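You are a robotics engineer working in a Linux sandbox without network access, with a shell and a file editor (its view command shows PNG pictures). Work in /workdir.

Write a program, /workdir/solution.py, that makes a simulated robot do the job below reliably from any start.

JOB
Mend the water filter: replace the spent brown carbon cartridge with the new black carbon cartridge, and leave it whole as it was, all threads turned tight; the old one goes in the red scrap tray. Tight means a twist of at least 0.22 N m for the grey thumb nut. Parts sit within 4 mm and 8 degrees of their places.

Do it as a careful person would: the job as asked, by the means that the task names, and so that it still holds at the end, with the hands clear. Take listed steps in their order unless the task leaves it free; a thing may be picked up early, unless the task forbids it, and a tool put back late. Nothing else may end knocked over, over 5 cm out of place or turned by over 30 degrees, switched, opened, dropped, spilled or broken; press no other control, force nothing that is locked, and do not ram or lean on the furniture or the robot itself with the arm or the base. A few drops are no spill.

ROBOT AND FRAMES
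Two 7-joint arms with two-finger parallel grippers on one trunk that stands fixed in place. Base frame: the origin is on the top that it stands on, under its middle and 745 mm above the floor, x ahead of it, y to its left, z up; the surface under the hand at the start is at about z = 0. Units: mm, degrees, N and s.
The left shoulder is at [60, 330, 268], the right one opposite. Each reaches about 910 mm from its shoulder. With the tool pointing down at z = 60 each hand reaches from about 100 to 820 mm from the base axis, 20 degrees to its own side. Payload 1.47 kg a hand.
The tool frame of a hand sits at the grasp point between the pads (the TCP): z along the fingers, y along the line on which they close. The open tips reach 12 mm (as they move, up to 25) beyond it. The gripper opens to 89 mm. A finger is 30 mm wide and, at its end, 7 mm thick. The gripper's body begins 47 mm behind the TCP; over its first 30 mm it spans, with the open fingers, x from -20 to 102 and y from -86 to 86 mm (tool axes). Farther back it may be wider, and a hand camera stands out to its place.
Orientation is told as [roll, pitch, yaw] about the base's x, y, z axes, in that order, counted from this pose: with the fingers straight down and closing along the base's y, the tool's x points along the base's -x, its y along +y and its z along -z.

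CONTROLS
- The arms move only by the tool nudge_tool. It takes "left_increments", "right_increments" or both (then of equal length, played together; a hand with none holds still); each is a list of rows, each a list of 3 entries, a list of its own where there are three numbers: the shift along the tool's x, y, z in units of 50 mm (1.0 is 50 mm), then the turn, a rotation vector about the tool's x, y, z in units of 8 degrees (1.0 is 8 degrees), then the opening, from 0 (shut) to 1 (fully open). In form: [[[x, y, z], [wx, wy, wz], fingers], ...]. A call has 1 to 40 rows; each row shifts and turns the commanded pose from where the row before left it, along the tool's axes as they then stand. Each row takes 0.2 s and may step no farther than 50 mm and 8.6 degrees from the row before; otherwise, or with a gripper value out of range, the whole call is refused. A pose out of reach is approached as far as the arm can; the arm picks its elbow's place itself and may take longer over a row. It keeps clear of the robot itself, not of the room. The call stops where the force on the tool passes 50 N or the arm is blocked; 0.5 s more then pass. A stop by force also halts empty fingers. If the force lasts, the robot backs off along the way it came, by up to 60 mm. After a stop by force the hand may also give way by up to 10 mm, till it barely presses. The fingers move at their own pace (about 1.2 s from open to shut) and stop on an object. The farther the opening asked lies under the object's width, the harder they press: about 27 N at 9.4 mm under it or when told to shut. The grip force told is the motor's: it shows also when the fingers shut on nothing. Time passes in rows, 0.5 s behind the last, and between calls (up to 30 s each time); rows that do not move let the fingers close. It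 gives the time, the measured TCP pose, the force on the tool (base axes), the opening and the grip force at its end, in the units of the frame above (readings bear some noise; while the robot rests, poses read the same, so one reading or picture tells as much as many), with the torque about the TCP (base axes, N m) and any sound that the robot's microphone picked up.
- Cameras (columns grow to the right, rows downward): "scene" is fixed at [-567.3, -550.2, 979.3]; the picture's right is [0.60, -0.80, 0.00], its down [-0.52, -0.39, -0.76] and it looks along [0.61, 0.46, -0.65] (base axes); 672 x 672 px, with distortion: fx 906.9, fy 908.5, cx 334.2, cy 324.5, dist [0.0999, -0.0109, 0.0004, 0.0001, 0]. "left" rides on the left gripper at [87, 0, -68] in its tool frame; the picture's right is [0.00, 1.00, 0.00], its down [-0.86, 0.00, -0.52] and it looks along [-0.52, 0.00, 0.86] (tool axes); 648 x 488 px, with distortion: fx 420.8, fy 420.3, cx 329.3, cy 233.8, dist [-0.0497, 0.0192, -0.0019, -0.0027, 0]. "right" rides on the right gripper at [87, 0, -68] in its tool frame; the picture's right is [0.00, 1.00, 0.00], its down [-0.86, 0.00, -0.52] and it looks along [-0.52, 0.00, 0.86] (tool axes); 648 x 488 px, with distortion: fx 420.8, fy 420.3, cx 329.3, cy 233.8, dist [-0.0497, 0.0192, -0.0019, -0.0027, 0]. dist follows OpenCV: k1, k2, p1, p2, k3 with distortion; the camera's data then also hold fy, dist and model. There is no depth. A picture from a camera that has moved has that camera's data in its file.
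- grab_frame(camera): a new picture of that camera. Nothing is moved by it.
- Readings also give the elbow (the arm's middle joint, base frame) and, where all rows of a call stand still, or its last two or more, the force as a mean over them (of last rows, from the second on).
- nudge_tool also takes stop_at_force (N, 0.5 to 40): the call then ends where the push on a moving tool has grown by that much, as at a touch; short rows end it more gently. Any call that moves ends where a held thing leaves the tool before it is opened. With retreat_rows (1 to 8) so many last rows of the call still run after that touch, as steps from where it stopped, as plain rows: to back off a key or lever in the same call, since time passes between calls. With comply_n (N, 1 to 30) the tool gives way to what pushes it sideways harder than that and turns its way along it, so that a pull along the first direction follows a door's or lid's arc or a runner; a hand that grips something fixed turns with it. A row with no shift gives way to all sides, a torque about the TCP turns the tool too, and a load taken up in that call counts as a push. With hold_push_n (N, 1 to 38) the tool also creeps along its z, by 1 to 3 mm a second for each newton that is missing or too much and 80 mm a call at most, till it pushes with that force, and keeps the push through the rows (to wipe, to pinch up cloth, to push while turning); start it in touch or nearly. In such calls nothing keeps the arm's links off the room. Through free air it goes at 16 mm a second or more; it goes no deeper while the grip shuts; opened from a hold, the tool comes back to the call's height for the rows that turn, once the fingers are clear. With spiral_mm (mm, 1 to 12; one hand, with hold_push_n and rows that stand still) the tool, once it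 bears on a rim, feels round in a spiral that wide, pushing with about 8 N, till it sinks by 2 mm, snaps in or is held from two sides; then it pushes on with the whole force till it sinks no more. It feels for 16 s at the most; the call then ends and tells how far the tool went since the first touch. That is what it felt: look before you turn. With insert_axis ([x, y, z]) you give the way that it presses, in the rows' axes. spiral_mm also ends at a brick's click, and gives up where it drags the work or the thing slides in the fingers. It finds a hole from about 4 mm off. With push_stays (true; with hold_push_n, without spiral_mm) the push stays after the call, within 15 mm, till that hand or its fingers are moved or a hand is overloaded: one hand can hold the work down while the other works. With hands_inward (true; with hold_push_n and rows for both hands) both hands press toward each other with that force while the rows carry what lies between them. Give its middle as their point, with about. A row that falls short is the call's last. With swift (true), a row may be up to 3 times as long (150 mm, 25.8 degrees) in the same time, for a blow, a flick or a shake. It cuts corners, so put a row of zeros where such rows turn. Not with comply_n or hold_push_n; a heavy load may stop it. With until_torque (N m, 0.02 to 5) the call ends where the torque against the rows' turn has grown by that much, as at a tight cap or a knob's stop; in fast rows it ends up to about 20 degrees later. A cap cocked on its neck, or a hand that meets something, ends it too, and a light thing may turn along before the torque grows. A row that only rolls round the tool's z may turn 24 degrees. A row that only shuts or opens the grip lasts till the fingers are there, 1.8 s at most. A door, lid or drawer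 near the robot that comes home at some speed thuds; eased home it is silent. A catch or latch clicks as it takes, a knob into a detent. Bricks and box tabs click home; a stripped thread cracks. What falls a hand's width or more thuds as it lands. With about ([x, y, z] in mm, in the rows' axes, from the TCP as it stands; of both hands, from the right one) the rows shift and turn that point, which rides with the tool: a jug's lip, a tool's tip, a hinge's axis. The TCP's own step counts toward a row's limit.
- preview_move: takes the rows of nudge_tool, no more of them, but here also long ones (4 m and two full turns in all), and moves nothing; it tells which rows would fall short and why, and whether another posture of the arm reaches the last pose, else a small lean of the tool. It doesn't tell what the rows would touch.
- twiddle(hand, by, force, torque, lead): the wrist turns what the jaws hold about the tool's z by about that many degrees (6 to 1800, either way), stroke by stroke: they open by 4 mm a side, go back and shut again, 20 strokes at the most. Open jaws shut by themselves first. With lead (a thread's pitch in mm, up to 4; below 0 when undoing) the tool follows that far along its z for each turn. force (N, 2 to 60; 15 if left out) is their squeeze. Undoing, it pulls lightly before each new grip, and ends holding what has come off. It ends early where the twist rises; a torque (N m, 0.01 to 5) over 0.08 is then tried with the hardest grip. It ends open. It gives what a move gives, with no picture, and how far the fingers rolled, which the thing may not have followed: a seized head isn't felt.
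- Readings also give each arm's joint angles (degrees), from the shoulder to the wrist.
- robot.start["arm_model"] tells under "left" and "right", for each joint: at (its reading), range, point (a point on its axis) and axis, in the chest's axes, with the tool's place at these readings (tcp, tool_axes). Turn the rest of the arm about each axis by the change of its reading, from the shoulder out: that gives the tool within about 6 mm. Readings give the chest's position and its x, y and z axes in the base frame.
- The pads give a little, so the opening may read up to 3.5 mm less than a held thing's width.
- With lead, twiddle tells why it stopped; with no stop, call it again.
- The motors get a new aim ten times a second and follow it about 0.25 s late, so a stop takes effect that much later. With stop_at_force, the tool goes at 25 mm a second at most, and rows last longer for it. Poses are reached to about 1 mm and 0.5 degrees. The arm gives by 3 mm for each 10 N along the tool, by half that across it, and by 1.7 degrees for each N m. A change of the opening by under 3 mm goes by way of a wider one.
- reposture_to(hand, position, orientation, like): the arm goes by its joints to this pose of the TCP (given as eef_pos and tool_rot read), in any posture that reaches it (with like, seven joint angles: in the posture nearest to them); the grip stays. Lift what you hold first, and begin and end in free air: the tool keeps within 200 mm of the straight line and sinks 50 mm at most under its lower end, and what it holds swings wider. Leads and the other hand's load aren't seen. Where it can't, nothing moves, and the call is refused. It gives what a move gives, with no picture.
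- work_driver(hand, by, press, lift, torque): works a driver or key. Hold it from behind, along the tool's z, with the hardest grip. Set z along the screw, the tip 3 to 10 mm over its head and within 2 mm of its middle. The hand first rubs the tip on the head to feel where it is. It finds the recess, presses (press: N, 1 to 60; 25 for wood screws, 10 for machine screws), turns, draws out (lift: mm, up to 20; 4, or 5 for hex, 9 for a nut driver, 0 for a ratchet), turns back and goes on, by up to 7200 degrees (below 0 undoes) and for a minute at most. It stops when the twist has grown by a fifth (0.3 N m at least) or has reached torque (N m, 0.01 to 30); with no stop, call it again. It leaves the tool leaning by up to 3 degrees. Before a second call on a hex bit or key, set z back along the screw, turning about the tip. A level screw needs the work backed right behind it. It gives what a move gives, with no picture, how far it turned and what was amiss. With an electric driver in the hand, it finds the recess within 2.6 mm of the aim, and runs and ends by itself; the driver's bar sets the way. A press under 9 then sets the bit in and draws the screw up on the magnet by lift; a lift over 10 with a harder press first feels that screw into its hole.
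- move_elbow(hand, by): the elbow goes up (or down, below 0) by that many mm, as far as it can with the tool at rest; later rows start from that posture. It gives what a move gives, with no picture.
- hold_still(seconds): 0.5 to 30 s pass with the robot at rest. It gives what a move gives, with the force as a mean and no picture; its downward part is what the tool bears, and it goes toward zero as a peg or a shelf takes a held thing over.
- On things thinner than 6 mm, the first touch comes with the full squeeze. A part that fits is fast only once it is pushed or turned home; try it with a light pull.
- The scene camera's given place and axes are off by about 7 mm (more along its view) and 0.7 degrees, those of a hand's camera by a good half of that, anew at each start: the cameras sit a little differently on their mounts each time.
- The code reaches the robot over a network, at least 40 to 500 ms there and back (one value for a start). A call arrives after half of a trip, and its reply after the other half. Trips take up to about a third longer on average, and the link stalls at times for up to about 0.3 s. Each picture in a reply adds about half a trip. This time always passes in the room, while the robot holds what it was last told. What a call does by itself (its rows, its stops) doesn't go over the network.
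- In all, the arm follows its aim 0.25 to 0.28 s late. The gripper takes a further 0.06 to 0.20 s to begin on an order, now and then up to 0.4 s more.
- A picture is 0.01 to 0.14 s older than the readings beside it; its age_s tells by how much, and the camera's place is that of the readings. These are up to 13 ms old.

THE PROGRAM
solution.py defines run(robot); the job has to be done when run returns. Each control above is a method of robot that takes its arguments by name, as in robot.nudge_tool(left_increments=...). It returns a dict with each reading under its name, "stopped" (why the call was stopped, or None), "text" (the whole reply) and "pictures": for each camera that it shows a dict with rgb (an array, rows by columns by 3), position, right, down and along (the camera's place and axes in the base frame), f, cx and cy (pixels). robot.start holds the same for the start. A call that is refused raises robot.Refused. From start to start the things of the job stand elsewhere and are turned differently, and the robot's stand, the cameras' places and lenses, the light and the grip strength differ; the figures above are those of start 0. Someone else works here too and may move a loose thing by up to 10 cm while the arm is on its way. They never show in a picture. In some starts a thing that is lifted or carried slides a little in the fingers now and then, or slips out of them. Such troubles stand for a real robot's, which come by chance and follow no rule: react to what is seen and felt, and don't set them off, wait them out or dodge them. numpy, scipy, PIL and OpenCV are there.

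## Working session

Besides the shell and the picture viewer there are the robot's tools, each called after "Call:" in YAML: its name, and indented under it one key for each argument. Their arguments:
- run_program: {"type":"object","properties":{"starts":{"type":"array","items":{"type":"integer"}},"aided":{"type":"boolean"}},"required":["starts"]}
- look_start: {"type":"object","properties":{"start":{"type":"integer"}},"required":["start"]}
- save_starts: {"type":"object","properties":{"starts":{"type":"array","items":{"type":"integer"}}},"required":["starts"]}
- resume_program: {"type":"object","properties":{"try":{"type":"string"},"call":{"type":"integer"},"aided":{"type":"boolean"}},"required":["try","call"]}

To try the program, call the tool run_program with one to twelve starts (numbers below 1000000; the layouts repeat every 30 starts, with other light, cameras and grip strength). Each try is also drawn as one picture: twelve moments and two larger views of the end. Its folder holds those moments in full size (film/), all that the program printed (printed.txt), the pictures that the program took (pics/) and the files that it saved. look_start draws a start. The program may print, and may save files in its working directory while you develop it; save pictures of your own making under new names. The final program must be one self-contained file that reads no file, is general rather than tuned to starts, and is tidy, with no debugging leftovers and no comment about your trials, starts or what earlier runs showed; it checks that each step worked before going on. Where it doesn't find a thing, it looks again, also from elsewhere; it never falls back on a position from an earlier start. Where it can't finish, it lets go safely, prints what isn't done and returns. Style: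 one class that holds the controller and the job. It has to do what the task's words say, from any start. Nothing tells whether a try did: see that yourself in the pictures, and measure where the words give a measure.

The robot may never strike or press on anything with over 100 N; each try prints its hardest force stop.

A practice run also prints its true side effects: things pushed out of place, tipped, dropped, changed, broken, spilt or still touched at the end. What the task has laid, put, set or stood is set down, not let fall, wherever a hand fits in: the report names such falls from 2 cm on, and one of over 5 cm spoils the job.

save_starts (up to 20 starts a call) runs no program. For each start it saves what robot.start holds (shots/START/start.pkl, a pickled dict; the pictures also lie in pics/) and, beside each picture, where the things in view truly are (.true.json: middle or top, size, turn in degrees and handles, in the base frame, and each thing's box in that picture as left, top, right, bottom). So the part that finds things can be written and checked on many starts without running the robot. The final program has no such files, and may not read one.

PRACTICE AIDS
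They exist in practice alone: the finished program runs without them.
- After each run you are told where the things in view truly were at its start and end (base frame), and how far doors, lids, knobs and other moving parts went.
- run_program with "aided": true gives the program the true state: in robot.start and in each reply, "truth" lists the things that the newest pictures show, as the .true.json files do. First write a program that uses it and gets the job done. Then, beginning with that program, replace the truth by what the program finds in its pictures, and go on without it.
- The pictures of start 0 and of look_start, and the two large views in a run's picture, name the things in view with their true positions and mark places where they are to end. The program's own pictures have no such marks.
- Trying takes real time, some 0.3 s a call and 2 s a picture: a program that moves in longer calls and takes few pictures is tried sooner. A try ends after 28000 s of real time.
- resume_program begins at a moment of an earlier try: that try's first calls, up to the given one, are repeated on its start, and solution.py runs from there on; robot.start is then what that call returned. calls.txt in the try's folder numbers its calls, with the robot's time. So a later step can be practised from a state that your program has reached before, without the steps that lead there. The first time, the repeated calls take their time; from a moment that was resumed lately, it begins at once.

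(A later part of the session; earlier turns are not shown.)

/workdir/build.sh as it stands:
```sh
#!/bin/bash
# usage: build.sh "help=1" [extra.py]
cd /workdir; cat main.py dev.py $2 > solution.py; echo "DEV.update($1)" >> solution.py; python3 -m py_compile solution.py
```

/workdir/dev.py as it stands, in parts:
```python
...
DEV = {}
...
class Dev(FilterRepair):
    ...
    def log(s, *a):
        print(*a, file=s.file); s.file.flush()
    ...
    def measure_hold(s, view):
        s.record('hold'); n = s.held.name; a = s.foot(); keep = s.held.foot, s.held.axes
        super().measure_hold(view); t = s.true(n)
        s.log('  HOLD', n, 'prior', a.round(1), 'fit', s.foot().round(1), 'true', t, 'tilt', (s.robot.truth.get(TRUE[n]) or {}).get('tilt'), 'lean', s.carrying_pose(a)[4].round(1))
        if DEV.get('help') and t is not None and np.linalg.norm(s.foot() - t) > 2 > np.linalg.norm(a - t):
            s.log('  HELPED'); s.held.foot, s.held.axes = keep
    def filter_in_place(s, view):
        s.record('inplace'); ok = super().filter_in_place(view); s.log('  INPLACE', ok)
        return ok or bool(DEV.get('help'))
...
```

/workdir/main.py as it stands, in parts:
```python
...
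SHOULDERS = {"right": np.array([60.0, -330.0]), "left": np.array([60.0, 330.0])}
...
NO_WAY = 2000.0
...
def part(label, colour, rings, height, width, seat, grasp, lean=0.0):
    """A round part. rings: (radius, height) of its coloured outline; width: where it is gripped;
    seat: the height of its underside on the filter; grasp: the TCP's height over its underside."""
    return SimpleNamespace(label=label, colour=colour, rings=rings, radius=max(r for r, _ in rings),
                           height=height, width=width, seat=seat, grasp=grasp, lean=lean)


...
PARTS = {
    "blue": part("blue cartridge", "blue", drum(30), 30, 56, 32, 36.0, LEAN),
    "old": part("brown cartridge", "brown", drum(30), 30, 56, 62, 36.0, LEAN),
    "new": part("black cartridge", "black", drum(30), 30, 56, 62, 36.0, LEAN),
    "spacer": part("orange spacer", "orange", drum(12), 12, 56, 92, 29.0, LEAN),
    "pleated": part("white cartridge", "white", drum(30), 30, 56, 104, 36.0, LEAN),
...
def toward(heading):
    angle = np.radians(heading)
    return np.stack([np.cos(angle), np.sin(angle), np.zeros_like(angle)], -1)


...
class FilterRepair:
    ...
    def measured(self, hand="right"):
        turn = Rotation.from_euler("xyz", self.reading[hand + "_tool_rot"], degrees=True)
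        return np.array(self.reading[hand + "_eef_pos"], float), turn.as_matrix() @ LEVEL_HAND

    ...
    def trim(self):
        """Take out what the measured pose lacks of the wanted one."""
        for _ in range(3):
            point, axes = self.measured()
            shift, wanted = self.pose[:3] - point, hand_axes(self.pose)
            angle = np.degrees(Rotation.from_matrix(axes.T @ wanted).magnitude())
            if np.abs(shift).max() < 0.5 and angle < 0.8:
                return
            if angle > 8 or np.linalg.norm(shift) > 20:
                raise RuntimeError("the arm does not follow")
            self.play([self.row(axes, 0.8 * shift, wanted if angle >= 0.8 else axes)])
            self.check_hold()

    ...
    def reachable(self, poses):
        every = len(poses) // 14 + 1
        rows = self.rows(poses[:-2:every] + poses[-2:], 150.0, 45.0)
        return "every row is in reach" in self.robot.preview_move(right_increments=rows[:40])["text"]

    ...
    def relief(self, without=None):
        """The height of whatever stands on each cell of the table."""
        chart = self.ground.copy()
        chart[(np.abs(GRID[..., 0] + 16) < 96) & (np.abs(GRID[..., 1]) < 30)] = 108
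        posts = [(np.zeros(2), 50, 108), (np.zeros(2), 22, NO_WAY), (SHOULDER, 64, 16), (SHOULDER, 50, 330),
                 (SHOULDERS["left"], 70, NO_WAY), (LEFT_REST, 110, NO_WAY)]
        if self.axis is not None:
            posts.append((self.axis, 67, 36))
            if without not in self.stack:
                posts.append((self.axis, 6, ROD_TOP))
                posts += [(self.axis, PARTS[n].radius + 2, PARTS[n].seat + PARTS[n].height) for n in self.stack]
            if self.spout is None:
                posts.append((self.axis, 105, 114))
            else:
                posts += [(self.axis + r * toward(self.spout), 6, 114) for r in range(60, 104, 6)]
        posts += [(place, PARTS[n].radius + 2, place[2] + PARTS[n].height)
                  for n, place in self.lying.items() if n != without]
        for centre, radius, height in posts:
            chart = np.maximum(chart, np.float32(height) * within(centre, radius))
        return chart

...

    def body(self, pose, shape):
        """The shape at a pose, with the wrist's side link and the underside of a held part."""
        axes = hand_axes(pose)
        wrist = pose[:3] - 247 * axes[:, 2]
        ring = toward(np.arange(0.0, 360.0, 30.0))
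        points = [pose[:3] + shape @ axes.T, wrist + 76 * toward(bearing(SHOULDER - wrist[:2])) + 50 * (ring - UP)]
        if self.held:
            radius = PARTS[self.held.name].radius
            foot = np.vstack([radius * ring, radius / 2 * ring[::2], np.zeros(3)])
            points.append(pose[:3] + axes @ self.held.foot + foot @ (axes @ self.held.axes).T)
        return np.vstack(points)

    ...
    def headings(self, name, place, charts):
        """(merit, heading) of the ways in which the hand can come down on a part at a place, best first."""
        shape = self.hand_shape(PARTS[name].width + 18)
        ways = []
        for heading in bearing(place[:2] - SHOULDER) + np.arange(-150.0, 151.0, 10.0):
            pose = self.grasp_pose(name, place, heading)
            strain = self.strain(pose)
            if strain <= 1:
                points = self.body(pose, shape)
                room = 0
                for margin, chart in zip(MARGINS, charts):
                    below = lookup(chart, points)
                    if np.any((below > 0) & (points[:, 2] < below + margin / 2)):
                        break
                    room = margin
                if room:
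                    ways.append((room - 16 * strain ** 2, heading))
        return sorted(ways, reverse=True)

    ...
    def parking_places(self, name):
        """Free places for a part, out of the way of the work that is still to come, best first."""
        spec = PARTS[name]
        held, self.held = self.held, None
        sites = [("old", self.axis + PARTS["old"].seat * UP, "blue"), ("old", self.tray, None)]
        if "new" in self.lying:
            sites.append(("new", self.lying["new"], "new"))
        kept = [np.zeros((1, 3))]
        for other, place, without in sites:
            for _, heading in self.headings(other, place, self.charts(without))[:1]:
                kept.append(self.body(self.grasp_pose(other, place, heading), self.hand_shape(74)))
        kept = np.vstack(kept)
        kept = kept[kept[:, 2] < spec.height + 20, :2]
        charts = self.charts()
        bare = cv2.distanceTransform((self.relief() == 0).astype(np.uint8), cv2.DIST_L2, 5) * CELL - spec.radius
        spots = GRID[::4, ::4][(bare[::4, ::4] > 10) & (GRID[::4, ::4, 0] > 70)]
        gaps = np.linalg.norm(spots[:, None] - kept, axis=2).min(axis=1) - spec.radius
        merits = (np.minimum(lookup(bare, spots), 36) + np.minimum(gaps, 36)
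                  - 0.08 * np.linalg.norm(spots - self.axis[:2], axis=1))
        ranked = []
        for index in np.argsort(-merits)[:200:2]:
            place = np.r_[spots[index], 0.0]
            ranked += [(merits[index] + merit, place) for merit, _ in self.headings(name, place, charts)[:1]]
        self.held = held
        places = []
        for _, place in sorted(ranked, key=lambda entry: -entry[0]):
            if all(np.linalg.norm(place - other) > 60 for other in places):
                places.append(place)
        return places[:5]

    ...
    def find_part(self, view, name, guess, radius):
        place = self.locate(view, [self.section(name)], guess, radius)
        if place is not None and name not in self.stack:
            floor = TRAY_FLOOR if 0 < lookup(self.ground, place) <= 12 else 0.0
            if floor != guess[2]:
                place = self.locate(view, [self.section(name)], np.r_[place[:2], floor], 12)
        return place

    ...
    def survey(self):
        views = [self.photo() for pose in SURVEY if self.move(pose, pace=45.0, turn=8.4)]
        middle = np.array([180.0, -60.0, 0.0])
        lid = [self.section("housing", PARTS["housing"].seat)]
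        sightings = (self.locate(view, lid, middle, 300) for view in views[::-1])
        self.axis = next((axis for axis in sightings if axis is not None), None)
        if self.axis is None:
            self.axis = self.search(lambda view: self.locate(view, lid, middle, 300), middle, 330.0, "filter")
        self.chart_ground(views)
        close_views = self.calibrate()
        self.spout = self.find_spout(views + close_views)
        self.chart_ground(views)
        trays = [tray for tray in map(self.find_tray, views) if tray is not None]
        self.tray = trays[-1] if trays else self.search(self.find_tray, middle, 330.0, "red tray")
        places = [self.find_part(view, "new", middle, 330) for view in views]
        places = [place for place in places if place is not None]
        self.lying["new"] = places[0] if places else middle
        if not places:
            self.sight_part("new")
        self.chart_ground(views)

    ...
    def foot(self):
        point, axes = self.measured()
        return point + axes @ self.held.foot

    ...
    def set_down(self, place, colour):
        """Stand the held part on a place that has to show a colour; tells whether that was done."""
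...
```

View /workdir/view/a.png

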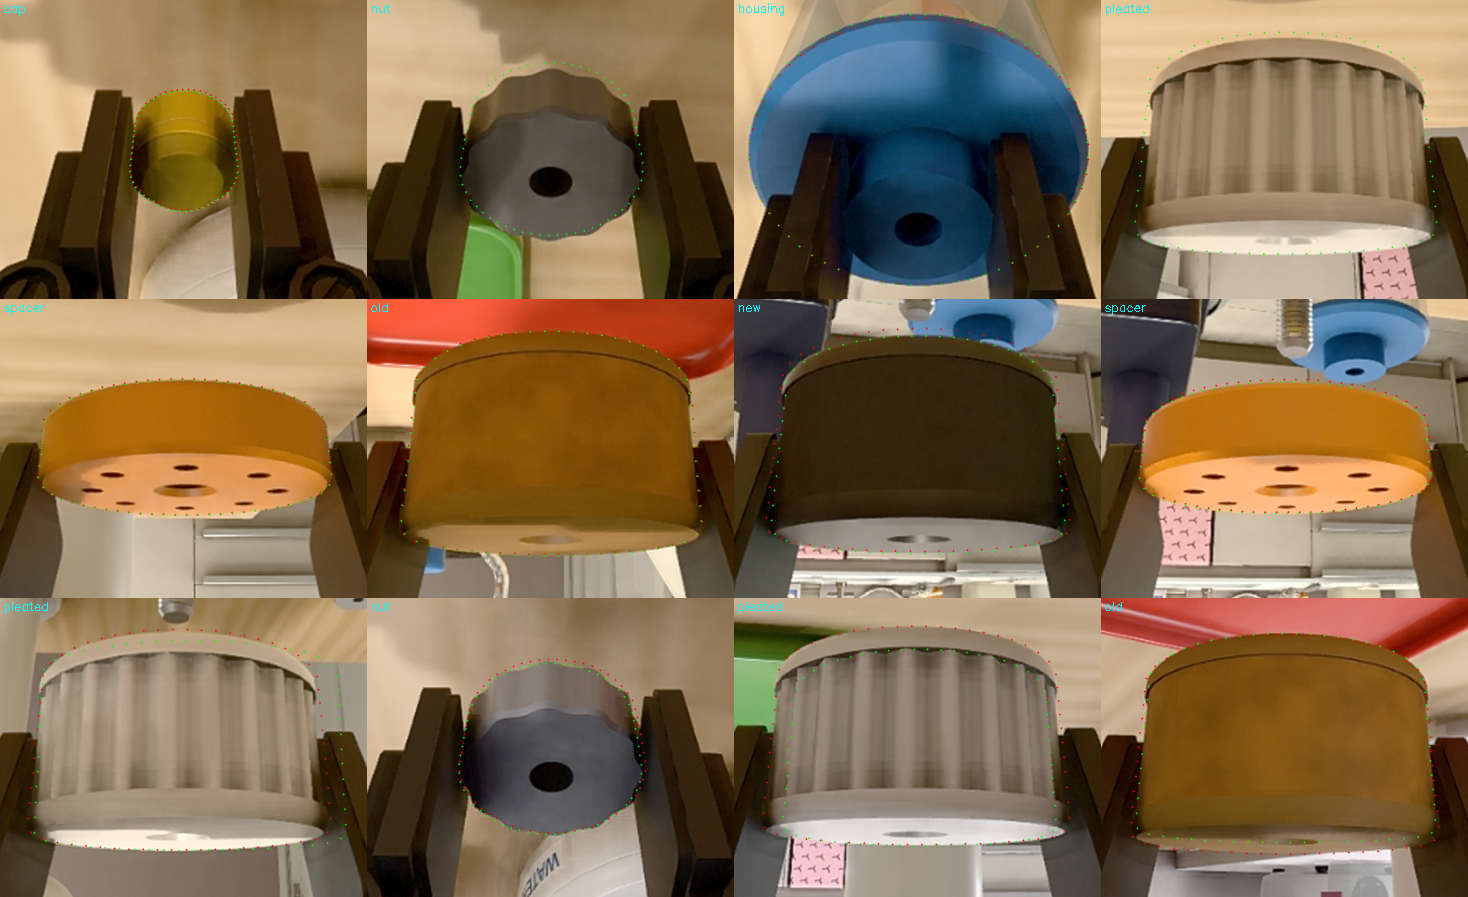

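```bash
cd /workdir; grep -c hold_pu runs/011_start3[01]/log.txt; awk '$1>=276 && $1<=289' runs/011_start31/log.txt | grep -E '^[0-9]+ t=' | sed -E 's/nudge right_i=//; s/ q\[[^]]*\]//' | cut -c1-260;  awk '$1>=334 && $1<=341' runs/011_start31/log.txt | grep -E '^[0-9]+ t=' | sed -E 's/nudge right_i=//; s/ q\[[^]]*\]//' | cut -c1-160; grep -c preview runs/011_start30/log.txt; grep preview runs/011_start30/log.txt | sed -E 's/.*\(row [0-9]+: ([^;]*);.*/\1/' | sort | uniq -c; grep -E "STEP" runs/011_start31/log.txt | tail -1; grep -E '^(14|18|22|26|30|34) t=' runs/011_start30/log.txt | cut -c1-140
```

```text
runs/011_start30/log.txt:1
runs/011_start31/log.txt:1
276 t=312/531 1 p[234.3, -240.5, 39.9] r[0, -35, -134] F[-0.8, -1.1, -0.3] T0.0 w53.8 
277 t=313/532 3 p[234.7, -240.6, 64.9] r[0, -35, -134] F[-0.5, 0.1, -0.8] T0.0 w53.8 
279 t=316/536 12 p[206.9, -39.4, 234.1] r[0, -35, -167] F[0.7, 1.0, -0.2] T-0.01 w53.8 
280 t=317/536 1 p[207.0, -39.6, 234.0] r[0, -35, -167] F[0.1, 0.0, -0.4] T0.01 w53.8 
282 t=318/539 2 p[206.9, -39.7, 222.4] r[0, -35, -167] F[-1.0, -0.4, -1.0] T0.01 w53.8 
283 t=319/542 3 stop_at=3.0 p[208.0, -39.9, 215.2] r[0, -35, -167] F[0.5, 0.0, -0.6] T0.02 w53.8 stopped in row 3 (right hand): the force on the tool changed by as much as was asked; the commanded pose now lies on the row's line, as far along as the tool got
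284 t=328/554 5 hold_pu=6.0 spiral_=5.0 p[208.8, -38.6, 144.9] r[0, -36, -166] F[-0.1, 0.2, -1.2] T0.01 w53.8 the right tool went since the first touch: [0.4, 0.8, -69.9]
285 t=331/558 11 stop_at=4.0 p[208.1, -38.4, 97.7] r[0, -36, -166] F[0.1, -1.1, 1.7] T0.0 w53.8 stopped in row 11 (right hand): the force on the tool changed by as much as was asked; the commanded pose now lies on the row's line, as far along as the tool got
286 t=332/560 1 p[207.1, -38.6, 97.9] r[0, -36, -166] F[-0.3, 0.9, -0.6] T0.0 w74.2 
287 t=334/562 3 p[208.2, -39.1, 128.2] r[0, -36, -166] F[-0.1, -0.1, -0.2] T0.02 w74.2 
289 t=336/565 10 p[205.6, -39.8, 250.6] r[0, 0, -176] F[0.9, -0.2, 0.2] T0.03 w88.5 
334 t=384/642 2 p[206.0, -35.3, 222.0] r[-1, -36, -86] F[-0.1, -0.1, -0.3] T-0.01 w55.8 
335 t=385/643 1 p[205.2, -36.3, 223.9] r[-1, -36, -86] F[-0.5, -0.2, 1.2] T0.03 w55.8 
336 t=386/645 1 p[205.1, -36.4, 222.7] r[-1, -36, -86] F[0.3, 0.1, 0.4] T0.01 w55.8 
337 t=387/647 3 stop_at=3.0 p[205.0, -35.4, 212.0] r[-1, -36, -86] F[0.6, -0.4, -0.1] T0.03 w55.8 
338 t=391/655 16 stop_at=4.0 p[205.4, -36.0, 140.1] r[-1, -36, -86] F[-0.3, 0.8, 0.8] T0.0 w55.8 stopped in row 16 (right hand): the force on the tool changed b
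339 t=392/657 1 p[204.5, -36.4, 139.9] r[-1, -36, -86] F[-0.1, -0.4, 0.7] T0.01 w73.5 
340 t=394/657 3 p[205.3, -36.8, 170.3] r[-1, -36, -86] F[-0.6, -0.3, 0.1] T0.04 w73.5 
3
      3 the arm would meet the other arm
=== STEP 9 housing install call 344
14 t=19/20 nudge right_i=9 p[143.3, -7.9, 320.9] r[0, 8, -50] F[0.1, -0.5, 0.0] T0.04 w88.9 q[38, -36, 24, 132, 22, 80, -75] 
18 t=23/25 nudge right_i=5 p[144.3, -7.3, 245.0] r[0, 0, -40] F[-0.8, 0.2, 1.1] T-0.03 w88.9 q[39, -32, 31, 140, 17, 70, -80] 
22 t=27/32 nudge right_i=11 p[143.2, -6.6, 245.4] r[0, 0, -103] F[-0.5, -0.1, 0.7] T-0.03 w88.9 q[25, -38, 41, 139, 25, 73, -25] 
26 t=31/38 nudge right_i=8 p[142.6, -6.9, 224.9] r[0, -22, -134] F[0.1, -0.2, 0.3] T0.01 w88.9 q[9, -17, 56, 126, 20, 87, 10] 
30 t=35/43 nudge right_i=8 p[143.8, -7.0, 246.1] r[0, 0, -166] F[0.3, 0.2, -0.1] T-0.04 w88.9 q[12, -46, 49, 138, 34, 79, 29] 
34 t=39/50 nudge right_i=11 p[143.3, -7.3, 245.4] r[0, 0, 131] F[0.1, 0.6, -0.6] T-0.02 w88.9 q[0, -59, 54, 136, 44, 88, 83] 
```

```bash
cd /workdir; python3 - <<'E'
s=open('main.py').read()
def rep(a,b,n=1):
    global s
    assert s.count(a)>=1,a
    s=s.replace(a,b)
rep('(SHOULDERS["left"], 70, NO_WAY)','(SHOULDERS["left"], 90, NO_WAY)')
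rep('''    def body(self, pose, shape):
        """The shape at a pose, with the wrist's side link and the underside of a held part."""''','''    def body(self, pose, shape, laden=False):
        """The shape at a pose, with the wrist's side link and, if laden, the underside of the held part."""''')
rep('''        if self.held:
            radius = PARTS[self.held.name].radius''','''        if laden and self.held:
            radius = PARTS[self.held.name].radius''')
rep('''            points = self.body(pose, shape)
            need.append''','''            points = self.body(pose, shape, laden=True)
            need.append''')
rep('''                points = self.body(pose, shape)
                extra =''','''                points = self.body(pose, shape, laden=True)
                extra =''')
rep("        held, self.held = self.held, None\n        sites","        sites")
rep("        self.held = held\n","")
rep('''        for _ in range(3):
            point, axes = self.measured()
            shift''','''        for _ in range(2):
            point, axes = self.measured()
            shift''')
rep("np.abs(shift).max() < 0.5 and","np.abs(shift).max() < 0.65 and")
rep("0.8 * shift","0.7 * shift")
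rep('''        for _ in range(3):
            if self.set_down(self.tray, "red"):
                return''','''        for _ in range(3):
            spots = [self.tray] + [self.tray + 24 * toward(angle) for angle in np.arange(0.0, 360.0, 60.0)]
            charts = self.charts()
            merits = [max(self.headings("old", spot, charts), default=(-99,))[0] for spot in spots]
            merits[0] += 12
            if any(self.set_down(spots[k], "red") for k in np.argsort(merits)[:-3:-1]):
                return''')
rep('''        places = [self.find_part(view, "new", middle, 330) for view in views]
        places = [place for place in places if place is not None]''','''        places = [self.find_part(view, "new", middle, 330) for view in views[:2]]
        places = [place for place in places if place is not None]''')
open('main.py','w').write(s)
s=open('dev.py').read()
rep('''        if DEV.get('help') and t is not None and np.linalg.norm(s.foot() - t) > 2 > np.linalg.norm(a - t):
            s.log('  HELPED'); s.held.foot, s.held.axes = keep''','''        if DEV.get('help') and t is not None and np.linalg.norm(s.foot() - t) > 1.5:
            s.held.foot, s.held.axes = keep
            if np.linalg.norm(a - t) > 2.5:
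                s.log('  SLID', (t - a).round(1)); s.held.foot = keep[0] + s.measured()[1].T @ (t - a)''')
rep('''    def filter_in_place(s, view):''','''    def reachable(s, poses):
        ok = super().reachable(poses)
        if not ok: s.log('     to', poses[-1].round())
        return ok
    def screw_tight(s):
        super().screw_tight()
    def filter_in_place(s, view):''')
open('dev.py','w').write(s)
E
./build.sh "help=1"
```

```text
(no output)
```

Call:
run_program:
  starts: [32,33,35,36,43,47]
  aided: true

```text
start 32: the program ran to its end; ended at 638 s after 433 calls; force stops 0; side effects: none; picture: runs/012_start32/film.png
truly, at the start (base frame, mm): water filter base middle [191.0, -83.0, 91.0], turned -70.0 degrees; blue mineral cartridge middle [180.0, -87.0, 47.0], turned -70.0 degrees; new black carbon cartridge middle [284.0, -329.0, 19.0], turned 143.0 degrees; clear filter housing middle [180.0, -87.0, 94.0], turned -70.0 degrees; grey thumb nut middle [180.0, -87.0, 163.0], turned -70.0 degrees; yellow end cap middle [180.0, -87.0, 180.0], turned -70.0 degrees; spent brown carbon cartridge middle [180.0, -87.0, 77.0], turned -70.0 degrees; purifier scrap top [265.0, 188.0, 4.0], turned -92.0 degrees; water filter leaflet middle [478.0, -5.0, 133.0], turned -94.0 degrees
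truly, at the end (base frame, mm): water filter base middle [190.0, -84.0, 91.0], turned -71.0 degrees; blue mineral cartridge middle [180.0, -87.0, 47.0], turned -71.0 degrees; new black carbon cartridge middle [180.0, -87.0, 77.0], turned 156.0 degrees; orange spacer disc middle [180.0, -87.0, 98.0], turned -70.0 degrees; clear filter housing middle [179.0, -88.0, 94.0], turned -71.0 degrees; grey thumb nut middle [180.0, -87.0, 163.0], turned -87.0 degrees; yellow end cap middle [180.0, -87.0, 180.0], turned -73.0 degrees; spent brown carbon cartridge middle [265.0, 187.0, 19.0], turned 15.0 degrees; purifier scrap top [265.0, 188.0, 4.0], turned -92.0 degrees; green tray middle [250.0, -311.0, 6.0], turned -77.0 degrees; water filter leaflet middle [478.0, -5.0, 133.0], turned -94.0 degrees; red scrap tray middle [265.0, 188.0, 6.0], turned -92.0 degrees
The filter is mended.

start 33: the program ran to its end; ended at 714 s after 433 calls; force stops 0; side effects: none; picture: runs/012_start33/film.png
truly, at the start (base frame, mm): water filter base middle [190.0, 53.0, 91.0], turned -108.0 degrees; blue mineral cartridge middle [179.0, 56.0, 47.0], turned -108.0 degrees; new black carbon cartridge middle [99.0, -97.0, 15.0], turned -18.0 degrees; orange spacer disc middle [179.0, 56.0, 98.0], turned -108.0 degrees; white pleated cartridge middle [179.0, 56.0, 119.0], turned -108.0 degrees; clear filter housing middle [179.0, 56.0, 94.0], turned -108.0 degrees; grey thumb nut middle [179.0, 56.0, 163.0], turned -108.0 degrees; yellow end cap middle [179.0, 56.0, 180.0], turned -108.0 degrees; spent brown carbon cartridge middle [179.0, 56.0, 77.0], turned -108.0 degrees; purifier scrap top [261.0, 240.0, 4.0], turned -90.0 degrees; water filter leaflet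 middle [474.0, 107.0, 133.0], turned -99.0 degrees; red scrap tray middle [261.0, 240.0, 6.0], turned -90.0 degrees
truly, at the end (base frame, mm): water filter base middle [190.0, 52.0, 91.0], turned -108.0 degrees; blue mineral cartridge middle [179.0, 56.0, 47.0], turned -108.0 degrees; new black carbon cartridge middle [179.0, 56.0, 77.0], turned -5.0 degrees; orange spacer disc middle [179.0, 56.0, 98.0], turned -108.0 degrees; white pleated cartridge middle [179.0, 56.0, 119.0], turned -99.0 degrees; clear filter housing middle [180.0, 55.0, 94.0], turned -129.0 degrees; grey thumb nut middle [179.0, 56.0, 163.0], turned -124.0 degrees; yellow end cap middle [179.0, 56.0, 180.0], turned -108.0 degrees; spent brown carbon cartridge middle [262.0, 239.0, 19.0], turned -161.0 degrees; purifier scrap top [261.0, 240.0, 4.0], turned -90.0 degrees; red scrap tray middle [261.0, 240.0, 6.0], turned -90.0 degrees; water filter leaflet middle [474.0, 107.0, 133.0], turned -99.0 degrees; green tray middle [261.0, -218.0, 6.0], turned -96.0 degrees
The filter is mended.

start 35: the program ran to its end; ended at 534 s after 363 calls; force stops 0; side effects: purifier bell is still touched; picture: runs/012_start35/film.png
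truly, at the start (base frame, mm): water filter base middle [170.0, 11.0, 91.0], turned -157.0 degrees; blue mineral cartridge middle [166.0, 22.0, 47.0], turned -157.0 degrees; new black carbon cartridge middle [283.0, -292.0, 19.0], turned -30.0 degrees; orange spacer disc middle [166.0, 22.0, 98.0], turned -157.0 degrees; white pleated cartridge middle [166.0, 22.0, 119.0], turned -157.0 degrees; clear filter housing middle [166.0, 22.0, 94.0], turned -157.0 degrees; grey thumb nut middle [166.0, 22.0, 163.0], turned -157.0 degrees; yellow end cap middle [166.0, 22.0, 180.0], turned -157.0 degrees; spent brown carbon cartridge middle [166.0, 22.0, 77.0], turned -157.0 degrees; purifier scrap top [274.0, 239.0, 4.0], turned -101.0 degrees; water filter leaflet middle [495.0, 50.0, 133.0], turned -90.0 degrees; green tray middle [252.0, -262.0, 6.0], turned -88.0 degrees; red scrap tray middle [274.0, 239.0, 6.0], turned -101.0 degrees
truly, at the end (base frame, mm): water filter base middle [170.0, 11.0, 91.0], turned -157.0 degrees; blue mineral cartridge middle [166.0, 22.0, 47.0], turned -157.0 degrees; new black carbon cartridge middle [166.0, 21.0, 77.0], turned 33.0 degrees; orange spacer disc middle [166.0, 22.0, 98.0], turned 29.0 degrees; white pleated cartridge middle [166.0, 22.0, 119.0], turned -156.0 degrees; clear filter housing middle [165.0, 22.0, 258.0], turned -153.0 degrees; grey thumb nut middle [152.0, 151.0, 7.0], turned -178.0 degrees; yellow end cap middle [265.0, 104.0, 8.0], turned -164.0 degrees; spent brown carbon cartridge middle [272.0, 238.0, 19.0], turned 70.0 degrees; purifier scrap top [274.0, 239.0, 4.0], turned -101.0 degrees; red scrap tray middle [274.0, 239.0, 6.0], turned -101.0 degrees; water filter leaflet middle [495.0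, 50.0, 133.0], turned -90.0 degrees; green tray middle [252.0, -262.0, 6.0], turned -88.0 degrees
Stopped: the housing does not go onto the rod. Not done: fit the housing; fit the thumb nut; fit the end cap.

start 36: the program ran to its end; ended at 595 s after 400 calls; force stops 0; side effects: none; picture: runs/012_start36/film.png
truly, at the start (base frame, mm): water filter base middle [239.0, -119.0, 91.0], turned -106.0 degrees; blue mineral cartridge middle [228.0, -116.0, 47.0], turned -106.0 degrees; new black carbon cartridge middle [206.0, -312.0, 19.0], turned 147.0 degrees; orange spacer disc middle [228.0, -116.0, 98.0], turned -106.0 degrees; white pleated cartridge middle [228.0, -116.0, 119.0], turned -106.0 degrees; clear filter housing middle [228.0, -116.0, 94.0], turned -106.0 degrees; grey thumb nut middle [228.0, -116.0, 163.0], turned -106.0 degrees; yellow end cap middle [228.0, -116.0, 180.0], turned -106.0 degrees; spent brown carbon cartridge middle [228.0, -116.0, 77.0], turned -106.0 degrees; purifier scrap top [265.0, 148.0, 4.0], turned -103.0 degrees; water filter leaflet middle [495.0, -86.0, 133.0], turned -99.0 degrees; green tray middle [239.0, -302.0, 6.0], turned -89.0 degrees; red scrap tray middle [265.0, 148.0, 6.0], turned -103.0 degrees
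truly, at the end (base frame, mm): water filter base middle [238.0, -121.0, 91.0], turned -107.0 degrees; blue mineral cartridge middle [227.0, -117.0, 47.0], turned -107.0 degrees; new black carbon cartridge middle [227.0, -118.0, 77.0], turned -110.0 degrees; orange spacer disc middle [227.0, -117.0, 98.0], turned -108.0 degrees; white pleated cartridge middle [227.0, -117.0, 119.0], turned -106.0 degrees; clear filter housing middle [227.0, -117.0, 94.0], turned -107.0 degrees; grey thumb nut middle [227.0, -117.0, 163.0], turned -134.0 degrees; yellow end cap middle [227.0, -117.0, 180.0], turned -96.0 degrees; spent brown carbon cartridge middle [266.0, 148.0, 19.0], turned 160.0 degrees; purifier scrap top [265.0, 148.0, 4.0], turned -103.0 degrees; green tray middle [239.0, -301.0, 6.0], turned -89.0 degrees; water filter leaflet middle [495.0, -86.0, 133.0], turned -99.0 degrees; red scrap tray middle [265.0, 148.0, 6.0], turned -103.0 degrees
The filter is mended.

start 43: the program ran to its end; ended at 286 s after 215 calls; force stops 0; side effects: none; picture: runs/012_start43/film.png
truly, at the start (base frame, mm): water filter base middle [175.0, 54.0, 91.0], turned -125.0 degrees; blue mineral cartridge middle [166.0, 60.0, 47.0], turned -125.0 degrees; new black carbon cartridge middle [25.0, -198.0, 15.0], turned 137.0 degrees; orange spacer disc middle [166.0, 60.0, 98.0], turned -125.0 degrees; white pleated cartridge middle [166.0, 60.0, 119.0], turned -125.0 degrees; clear filter housing middle [166.0, 60.0, 94.0], turned -125.0 degrees; grey thumb nut middle [166.0, 60.0, 163.0], turned -125.0 degrees; yellow end cap middle [166.0, 60.0, 180.0], turned -125.0 degrees; spent brown carbon cartridge middle [166.0, 60.0, 77.0], turned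 -125.0 degrees; purifier scrap top [213.0, 261.0, 4.0], turned -81.0 degrees; water filter leaflet middle [438.0, 119.0, 133.0], turned -84.0 degrees; red scrap tray middle [213.0, 261.0, 6.0], turned -81.0 degrees
truly, at the end (base frame, mm): water filter base middle [175.0, 54.0, 91.0], turned -125.0 degrees; blue mineral cartridge middle [166.0, 60.0, 47.0], turned -125.0 degrees; new black carbon cartridge middle [25.0, -198.0, 15.0], turned 137.0 degrees; yellow end cap middle [103.0, -120.0, 8.0], turned 150.0 degrees; spent brown carbon cartridge middle [214.0, 259.0, 19.0], turned -144.0 degrees; purifier scrap top [213.0, 261.0, 4.0], turned -81.0 degrees; water filter leaflet middle [438.0, 119.0, 133.0], turned -84.0 degrees; red scrap tray middle [213.0, 261.0, 6.0], turned -81.0 degrees; green tray middle [224.0, -144.0, 6.0], turned -97.0 degrees
Stopped: the hand cannot get at the black cartridge. Not done: fit the black cartridge; fit the orange spacer; fit the white cartridge; fit the housing; fit the thumb nut; fit the end cap.

start 47: the program ran to its end; ended at 299 s after 212 calls; force stops 0; side effects: purifier spent is still touched; picture: runs/012_start47/film.png
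truly, at the start (base frame, mm): water filter base middle [170.0, -38.0, 91.0], turned -63.0 degrees; blue mineral cartridge middle [160.0, -43.0, 47.0], turned -63.0 degrees; new black carbon cartridge middle [48.0, -216.0, 15.0], turned 135.0 degrees; orange spacer disc middle [160.0, -43.0, 98.0], turned -63.0 degrees; white pleated cartridge middle [160.0, -43.0, 119.0], turned -63.0 degrees; clear filter housing middle [160.0, -43.0, 94.0], turned -63.0 degrees; grey thumb nut middle [160.0, -43.0, 163.0], turned -63.0 degrees; yellow end cap middle [160.0, -43.0, 180.0], turned -63.0 degrees; spent brown carbon cartridge middle [160.0, -43.0, 77.0], turned -63.0 degrees; purifier scrap top [220.0, 228.0, 4.0], turned -92.0 degrees; water filter leaflet middle [407.0, 21.0, 133.0], turned -88.0 degrees; green tray middle [219.0, -265.0, 6.0], turned -89.0 degrees
truly, at the end (base frame, mm): water filter base middle [170.0, -38.0, 91.0], turned -63.0 degrees; blue mineral cartridge middle [160.0, -43.0, 47.0], turned -63.0 degrees; new black carbon cartridge middle [48.0, -216.0, 15.0], turned 135.0 degrees; orange spacer disc middle [248.0, 55.0, 6.0], turned 41.0 degrees; white pleated cartridge middle [215.0, -392.0, 15.0], turned -25.0 degrees; clear filter housing middle [375.0, -297.0, 62.0], turned -128.0 degrees; grey thumb nut middle [89.0, 135.0, 7.0], turned -107.0 degrees; yellow end cap middle [168.0, 87.0, 8.0], turned -59.0 degrees; spent brown carbon cartridge middle [232.0, 231.0, 179.0], turned -71.0 degrees; purifier scrap top [220.0, 228.0, 4.0], turned -92.0 degrees; red scrap tray middle [220.0, 228.0, 6.0], turned -92.0 degrees; water filter leaflet middle [407.0, 21.0, 133.0], turned -88.0 degrees
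Stopped: the old cartridge cannot be set into the red tray. Not done: put the brown cartridge in the red tray; fit the black cartridge; fit the orange spacer; fit the white cartridge; fit the housing; fit the thumb nut; fit the end cap.
```

```bash
cd /workdir; cat > lg.sh <<'E'
#!/bin/bash
# lg.sh run from to [width]
awk -v a=$2 -v b=$3 '{ if ($1 ~ /^[0-9]+$/) n=$1; if (n>=a && n<=b) print }' $1/log.txt | grep -v ' photo$' | sed -E 's/nudge right_i=//; s/stopped in row ([0-9]+) \(right hand\): the force on the tool changed.*/TOUCH/; s/right hand would fall short: //; s/, /,/g' | tr -s ' ' | cut -c1-${4:-170}
E
chmod +x lg.sh; echo "--35"; ./lg.sh runs/012_start35 322 363 | sed -E 's/ q\[[^]]*\]//'; echo "--43"; ./lg.sh runs/012_start43 186 215 200 | head -30
```

```text
--35
322 t=473/833 2 p[166.2,21.4,335.9] r[0,1,-107] F[1.0,-0.4,-0.6] T0.0 w29.3 hardest press of base,trunk or arm so far: 47 N
323 t=474/835 1 p[166.2,21.5,336.0] r[0,1,-107] F[-0.5,0.1,-0.9] T-0.01 w29.3 hardest press of base,trunk or arm so far: 47 N
 fit [ 1.97 -0.44 -0.3 -4.14] [[0.73]]
 HOLD housing prior [166.3 21.8 199.5] fit [163.6 14.4 200.2] true [166. 19. 200.] tilt 3 lean -4.6
 SLID [-0.3 -2.8 0.5]
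 fit [0.16 0.06] [[0.73]]
 INPLACE True
325 t=476/838 2 p[165.6,25.1,323.7] r[0,1,-107] F[-0.7,0.8,-1.1] T0.01 w29.3 hardest press of base,trunk or arm so far: 47 N
326 t=477/839 1 p[166.3,24.2,323.2] r[0,1,-107] F[-0.3,0.2,-1.2] T-0.01 w29.3 hardest press of base,trunk or arm so far: 47 N
327 t=478/841 1 p[166.3,24.2,323.4] r[0,1,-107] F[-0.1,0.2,-0.9] T-0.05 w29.3 hardest press of base,trunk or arm so far: 47 N
328 t=479/844 3 stop_at=3.0 p[165.8,24.5,312.0] r[0,1,-107] F[0.3,0.1,-0.9] T0.02 w29.3 hardest press of base,trunk or arm so far: 47 N
329 t=484/853 30 stop_at=4.0 p[165.6,26.0,211.4] r[0,1,-107] F[-0.5,-1.1,0.2] T0.04 w29.3 hardest press of base,trunk or arm so far: 47 N | TOUCH
330 t=485/855 1 p[165.7,25.9,213.3] r[0,1,-107] F[0.7,-0.4,-1.4] T0.03 w29.3 hardest press of base,trunk or arm so far: 47 N
331 t=487/858 11 stop_at=6.0 p[165.9,25.4,211.0] r[0,1,-107] F[-0.1,-0.7,-0.4] T0.02 w29.3 hardest press of base,trunk or arm so far: 47 N | TOUC
332 t=488/861 1 p[165.9,25.5,211.6] r[0,1,-107] F[0.2,-1.1,-1.5] T-0.01 w29.3 hardest press of base,trunk or arm so far: 47 N
333 t=489/864 10 stop_at=8.0 p[165.9,25.6,211.0] r[0,1,-107] F[-0.3,-0.8,-0.8] T-0.04 w29.3 hardest press of base,trunk or arm so far: 47 N | TOU
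334 t=490/867 1 p[165.8,25.6,211.9] r[0,1,-107] F[0.0,-0.1,-1.7] T-0.01 w29.3 hardest press of base,trunk or arm so far: 47 N
335 t=493/872 13 p[166.6,24.7,336.2] r[0,1,-107] F[0.8,-0.1,-0.8] T-0.01 w29.3 hardest press of base,trunk or arm so far: 47 N
337 t=495/875 2 p[165.3,21.6,335.8] r[0,1,-107] F[0.4,0.5,-1.5] T-0.03 w29.3 hardest press of base,trunk or arm so far: 47 N
338 t=496/876 1 p[165.4,21.7,335.9] r[0,1,-107] F[-0.1,-0.1,-1.7] T-0.01 w29.3 hardest press of base,trunk or arm so far: 47 N
 fit [ 4.9 -0.99 0.49 -4.57] [[0.73]]
 HOLD housing prior [165.2 19.2 199.9] fit [162.5 13.8 200.1] true [165. 19. 200.] tilt 4 lean -5.1
 fit [0.28 0.08] [[0.75]]
 INPLACE True
340 t=497/880 2 p[166.1,25.6,324.0] r[0,1,-107] F[-1.1,-0.4,-1.5] T0.03 w29.3 hardest press of base,trunk or arm so far: 47 N
341 t=498/882 1 p[165.3,24.6,322.9] r[0,1,-107] F[0.8,0.5,-0.8] T0.03 w29.3 hardest press of base,trunk or arm so far: 47 N
342 t=500/884 3 stop_at=3.0 p[165.9,24.1,311.4] r[0,1,-107] F[0.2,0.9,-1.3] T-0.01 w29.3 hardest press of base,trunk or arm so far: 47 N
343 t=505/894 30 stop_at=4.0 p[166.0,25.9,211.4] r[0,1,-107] F[-0.3,0.0,-2.1] T-0.02 w29.3 hardest press of base,trunk or arm so far: 47 N | TOUC
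344 t=506/898 1 p[165.9,25.7,211.9] r[0,1,-107] F[-0.5,-0.1,-1.4] T-0.02 w29.3 hardest press of base,trunk or arm so far: 47 N
345 t=507/902 10 stop_at=6.0 p[165.9,25.6,211.1] r[0,1,-107] F[-1.4,-1.1,0.4] T0.01 w29.3 hardest press of base,trunk or arm so far: 47 N | TOUCH
346 t=508/904 1 p[165.8,25.5,212.0] r[0,1,-107] F[-0.6,0.8,-1.7] T0.01 w29.3 hardest press of base,trunk or arm so far: 47 N
347 t=509/908 10 stop_at=8.0 p[166.0,25.8,211.2] r[0,1,-107] F[-0.6,-0.5,0.1] T-0.04 w29.3 hardest press of base,trunk or arm so far: 47 N | TOUC
348 t=510/910 1 p[166.1,25.8,212.0] r[0,1,-107] F[1.4,-0.7,-1.4] T-0.02 w29.3 hardest press of base,trunk or arm so far: 47 N
349 t=514/915 13 p[165.6,24.6,336.0] r[0,1,-107] F[-0.9,0.3,-1.2] T0.02 w29.3 hardest press of base,trunk or arm so far: 47 N
351 t=515/917 2 p[165.2,21.6,335.6] r[0,1,-107] F[-0.6,0.2,-1.6] T0.0 w29.3 hardest press of base,trunk or arm so far: 47 N
352 t=516/919 1 p[165.1,21.6,335.7] r[0,1,-107] F[-0.6,0.0,-0.9] T0.0 w29.3 hardest press of base,trunk or arm so far: 47 N
 fit [ 4.95 -0.83 0.34 -4.59] [[0.75]]
 HOLD housing prior [164.9 19.1 199.7] fit [162.4 13.7 200.1] true [164. 19. 200.] tilt 4 lean -5.1
 fit [ 0.15 -0.33] [[0.78]]
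 INPLACE True
354 t=518/922 2 p[166.0,25.9,324.1] r[0,1,-107] F[-0.8,0.7,-1.4] T0.0 w29.3 hardest press of base,trunk or arm so far: 47 N
355 t=519/923 1 p[166.1,24.2,322.4] r[0,1,-107] F[0.1,-0.2,-0.5] T0.02 w29.3 hardest press of base,trunk or arm so far: 47 N
356 t=520/925 3 stop_at=3.0 p[165.0,24.3,312.2] r[0,1,-107] F[0.0,0.6,-1.5] T0.0 w29.3 hardest press of base,trunk or arm so far: 47 N
357 t=525/932 30 stop_at=4.0 p[166.1,25.8,211.2] r[0,1,-107] F[-0.6,-0.8,-0.1] T0.02 w29.3 hardest press of base,trunk or arm so far: 47 N | TOUC
358 t=526/934 1 p[165.8,26.6,212.3] r[0,1,-107] F[0.5,0.1,-1.8] T0.01 w29.3 hardest press of base,trunk or arm so far: 47 N
359 t=528/937 10 stop_at=6.0 p[166.0,26.0,211.2] r[0,1,-107] F[-0.2,-0.4,-0.7] T-0.01 w29.3 hardest press of base,trunk or arm so far: 47 N | TOU
360 t=528/939 1 p[166.1,26.0,213.3] r[0,1,-107] F[-0.7,0.2,-1.5] T0.01 w29.3 hardest press of base,trunk or arm so far: 47 N
361 t=530/942 11 stop_at=8.0 p[166.2,26.0,211.4] r[0,1,-107] F[-0.3,-0.9,-0.3] T-0.01 w29.3 hardest press of base,trunk or arm so far: 47 N | TOU
362 t=531/944 1 p[165.6,26.6,212.8] r[0,1,-107] F[0.1,0.0,-0.9] T0.02 w29.3 hardest press of base,trunk or arm so far: 47 N
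363 t=534/950 13 p[165.4,24.7,334.8] r[0,1,-107] F[-0.2,-0.2,-1.2] T0.01 w28.9 hardest press of base,trunk or arm so far: 47 N
--43
186 t=251/551 3 p[139.1,-245.9,44.0] r[0,-35,-133] F[0.2,-0.2,-0.3] T-0.01 w55.8 q[10,-19,42,169,13,62,-11] 
187 t=253/553 6 stop_at=4.0 p[139.6,-245.4,29.0] r[0,-35,-133] F[0.6,0.0,1.2] T-0.01 w55.8 q[8,-14,43,169,11,57,-9] TOUCH
188 t=254/554 1 p[138.0,-245.3,28.6] r[0,-35,-133] F[0.2,-0.5,-0.1] T-0.03 w73.8 q[8,-14,43,169,11,57,-9] 
189 t=255/556 3 p[138.3,-245.5,58.9] r[0,-35,-133] F[0.5,1.0,-0.6] T0.02 w73.8 q[12,-23,40,168,14,67,-13] 
=== STEP 5 old scrap call 189
191 t=258/560 14 p[165.6,61.6,248.6] r[0,0,-135] F[-0.1,-0.1,-0.5] T-0.02 w88.8 q[14,-24,53,127,20,69,13] 
192 t=259/560 1 p[165.7,61.6,248.6] r[0,0,-135] F[0.1,0.5,-0.7] T0.0 w88.8 q[14,-24,53,127,20,69,13] 
 fit [0.16 0.12] [[0.73,0.84]]
 FILTER old [165.4 60.7 0. ] blue [166. 60. 32.] base [175.0,54.0,91.0] -125.0
195 t=263/566 15 p[168.9,59.4,143.4] r[0,-35,145] F[0.7,-0.8,-0.8] T0.0 w74.0 q[0,-10,57,142,55,57,56] 
196 t=264/566 1 p[168.9,59.4,143.3] r[0,-35,145] F[0.1,0.3,-0.1] T0.01 w74.0 q[0,-10,57,142,55,57,56] 
 PART old [165. 61.1 62. ] true [166. 61. 62.] guess [165.4 60.7 62. ]
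198 t=265/569 1 p[169.0,60.0,133.1] r[0,-35,145] F[-0.1,-0.3,0.6] T0.04 w74.0 q[0,-7,58,142,54,54,56] 
199 t=265/570 1 p[167.6,59.9,132.0] r[0,-35,145] F[0.2,-0.2,0.2] T0.01 w74.0 q[0,-7,58,142,54,54,55] 
200 t=267/572 7 stop_at=4.0 p[166.8,59.2,96.9] r[0,-35,145] F[0.2,-0.5,-0.4] T-0.03 w74.0 q[1,2,60,144,51,44,55] 
201 t=268/574 1 p[167.1,59.8,97.7] r[0,-35,145] F[-0.3,-0.2,0.5] T-0.02 w74.0 q[1,2,60,144,51,44,55] 
202 t=270/576 1 p[167.2,59.8,97.9] r[0,-35,145] F[0.2,-0.2,1.1] T-0.01 w55.5 q[1,2,60,144,51,44,55] 
203 t=273/582 14 p[169.8,57.0,230.8] r[0,-35,145] F[0.0,-0.8,-0.2] T-0.01 w55.5 q[1,-23,50,135,54,76,61] 
205 t=276/587 11 p[216.2,258.6,78.9] r[0,-35,126] F[-0.4,0.1,-0.6] T-0.03 w55.5 q[29,38,44,113,16,21,103] 
206 t=277/588 1 p[216.4,258.4,79.1] r[0,-35,126] F[-0.6,1.0,-0.6] T-0.03 w55.5 q[29,38,44,113,16,21,103] 
 fit [-0.36 0.23 0.07 -0.27] [[0.83]]
 HOLD old prior [214.8 260.6 43.2] fit [214.4 260.8 43.4] true [215. 260. 43.] tilt 0 lean 34.7
208 t=278/592 3 p[215.6,257.9,53.7] r[0,-35,126] F[0.5,0.2,-0.1] T0.01 w55.5 q[30,41,43,113,15,18,101] 
209 t=280/594 6 stop_at=4.0 p[216.4,257.2,40.1] r[0,-35,126] F[0.9,-0.2,0.2] T-0.03 w55.5 q[31,43,42,113,15,17,100] TOUCH
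210 t=281/596 1 p[215.2,257.5,39.8] r[0,-35,126] F[0.2,-0.8,-0.7] T0.01 w73.3 q[31,43,42,113,15,16,101] 
211 t=282/597 3 p[215.4,258.9,69.9] r[0,-35,126] F[-0.4,0.4,-0.1] T0.01 w73.3 q[30,39,43,113,16,20,102] 
213 t=285/601 12 p[169.0,58.0,249.8] r[0,0,165] F[0.0,-1.2,-0.4] T0.01 w88.7 q[25,-20,44,127,15,68,77] 
214 t=286/602 1 p[169.0,58.2,249.8] r[0,0,165] F[0.0,0.7,0.1] T0.0 w88.7 q[25,-20,44,127,15,68,77] 
 fit [-0.1 0.04] [[0.7,0.78]]
 FILTER blue [165.5 60.9 0. ] blue [166. 60. 32.] base [175.0,54.0,91.0] -125.0
```

```bash
cd /workdir; echo "--47"; ./lg.sh runs/012_start47 186 215 170 | head -30; grep -h -E 'SLID|HELPED|slipped' runs/012_*/log.txt | sort | uniq -c; grep -c preview runs/012_*/log.txt
```

```text
--47
186 t=268/554 3 p[247.5,56.7,59.5] r[0,-35,-46] F[0.3,0.5,0.1] T0.0 w73.9 q[37,30,44,118,-50,75,-23] 
=== STEP 5 old scrap call 186
188 t=271/558 12 p[158.6,-43.4,250.7] r[0,0,-49] F[-0.5,0.1,0.1] T0.01 w88.6 q[37,-40,28,143,18,73,-78] 
189 t=272/560 1 p[158.6,-43.4,250.6] r[0,0,-49] F[0.7,0.5,0.7] T0.02 w88.6 q[37,-40,28,143,18,73,-78] 
 fit [-0.13 0.09] [[0.84,0.75]]
 FILTER old [159.1 -43. 0. ] blue [160. -43. 32.] base [170.0,-38.0,91.0] -63.0
192 t=277/566 19 p[162.2,-41.9,143.5] r[0,-35,-159] F[0.5,0.4,-0.1] T-0.01 w74.0 q[0,-2,56,134,21,78,24] 
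193 t=278/566 1 p[162.2,-41.9,143.6] r[0,-35,-159] F[0.4,-0.1,0.4] T0.02 w74.0 q[0,-2,56,134,21,78,24] 
 PART old [159.1 -43.3 62. ] true [160. -43. 62.] guess [159.1 -43. 62. ]
195 t=279/569 1 p[161.0,-42.3,132.6] r[0,-35,-159] F[-0.9,1.0,-0.5] T-0.02 w73.6 q[0,-1,56,135,20,76,25] 
196 t=280/570 1 p[161.8,-42.7,131.8] r[0,-35,-159] F[0.4,0.3,0.1] T-0.01 w73.6 q[0,-1,56,136,20,76,25] 
197 t=282/571 7 stop_at=4.0 p[161.8,-42.9,97.7] r[0,-35,-159] F[-0.2,0.6,-0.2] T0.0 w73.6 q[2,6,55,138,16,69,27] 
198 t=283/572 1 p[162.5,-42.4,98.3] r[0,-35,-159] F[0.1,0.3,-0.1] T-0.02 w73.8 q[2,6,55,137,16,69,27] 
199 t=285/574 1 p[162.5,-42.4,98.3] r[0,-35,-159] F[-0.3,0.0,0.5] T0.0 w55.1 q[2,7,55,137,16,69,27] 
200 t=288/581 14 p[162.8,-41.1,230.4] r[0,-35,-159] F[-1.2,-0.1,-1.6] T-0.03 w55.1 q[-2,-14,53,126,26,96,21] 
202 t=292/587 12 p[222.5,228.9,198.1] r[0,0,-166] F[0.4,-0.9,-0.4] T-0.03 w55.1 q[35,31,49,91,-24,69,75] 
203 t=293/589 1 p[222.4,228.7,198.2] r[0,0,-166] F[0.2,0.0,-1.2] T0.01 w55.1 q[35,31,49,91,-24,69,75] 
206 t=295/593 2 p[222.4,228.7,198.2] r[0,0,-166] F[-0.6,-0.5,-0.7] T0.0 w55.1 q[35,31,49,91,-24,69,75] 
207 t=296/594 1 p[222.4,228.7,198.2] r[0,0,-166] F[-0.2,-0.2,-1.2] T0.01 w55.1 q[35,31,49,91,-24,69,75] 
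210 t=297/598 2 p[222.4,228.7,198.2] r[0,0,-166] F[-0.7,-0.2,-0.6] T-0.05 w55.1 q[35,31,49,91,-24,69,75] 
211 t=298/599 1 p[222.4,228.7,198.2] r[0,0,-166] F[0.8,0.3,-1.4] T-0.01 w55.1 q[35,31,49,91,-24,69,75] 
      4   HELPED
      1   SLID [-0.3 -2.8  0.5]
runs/012_start32/log.txt:4
runs/012_start33/log.txt:12
runs/012_start35/log.txt:2
runs/012_start36/log.txt:0
runs/012_start43/log.txt:0
runs/012_start47/log.txt:0
```

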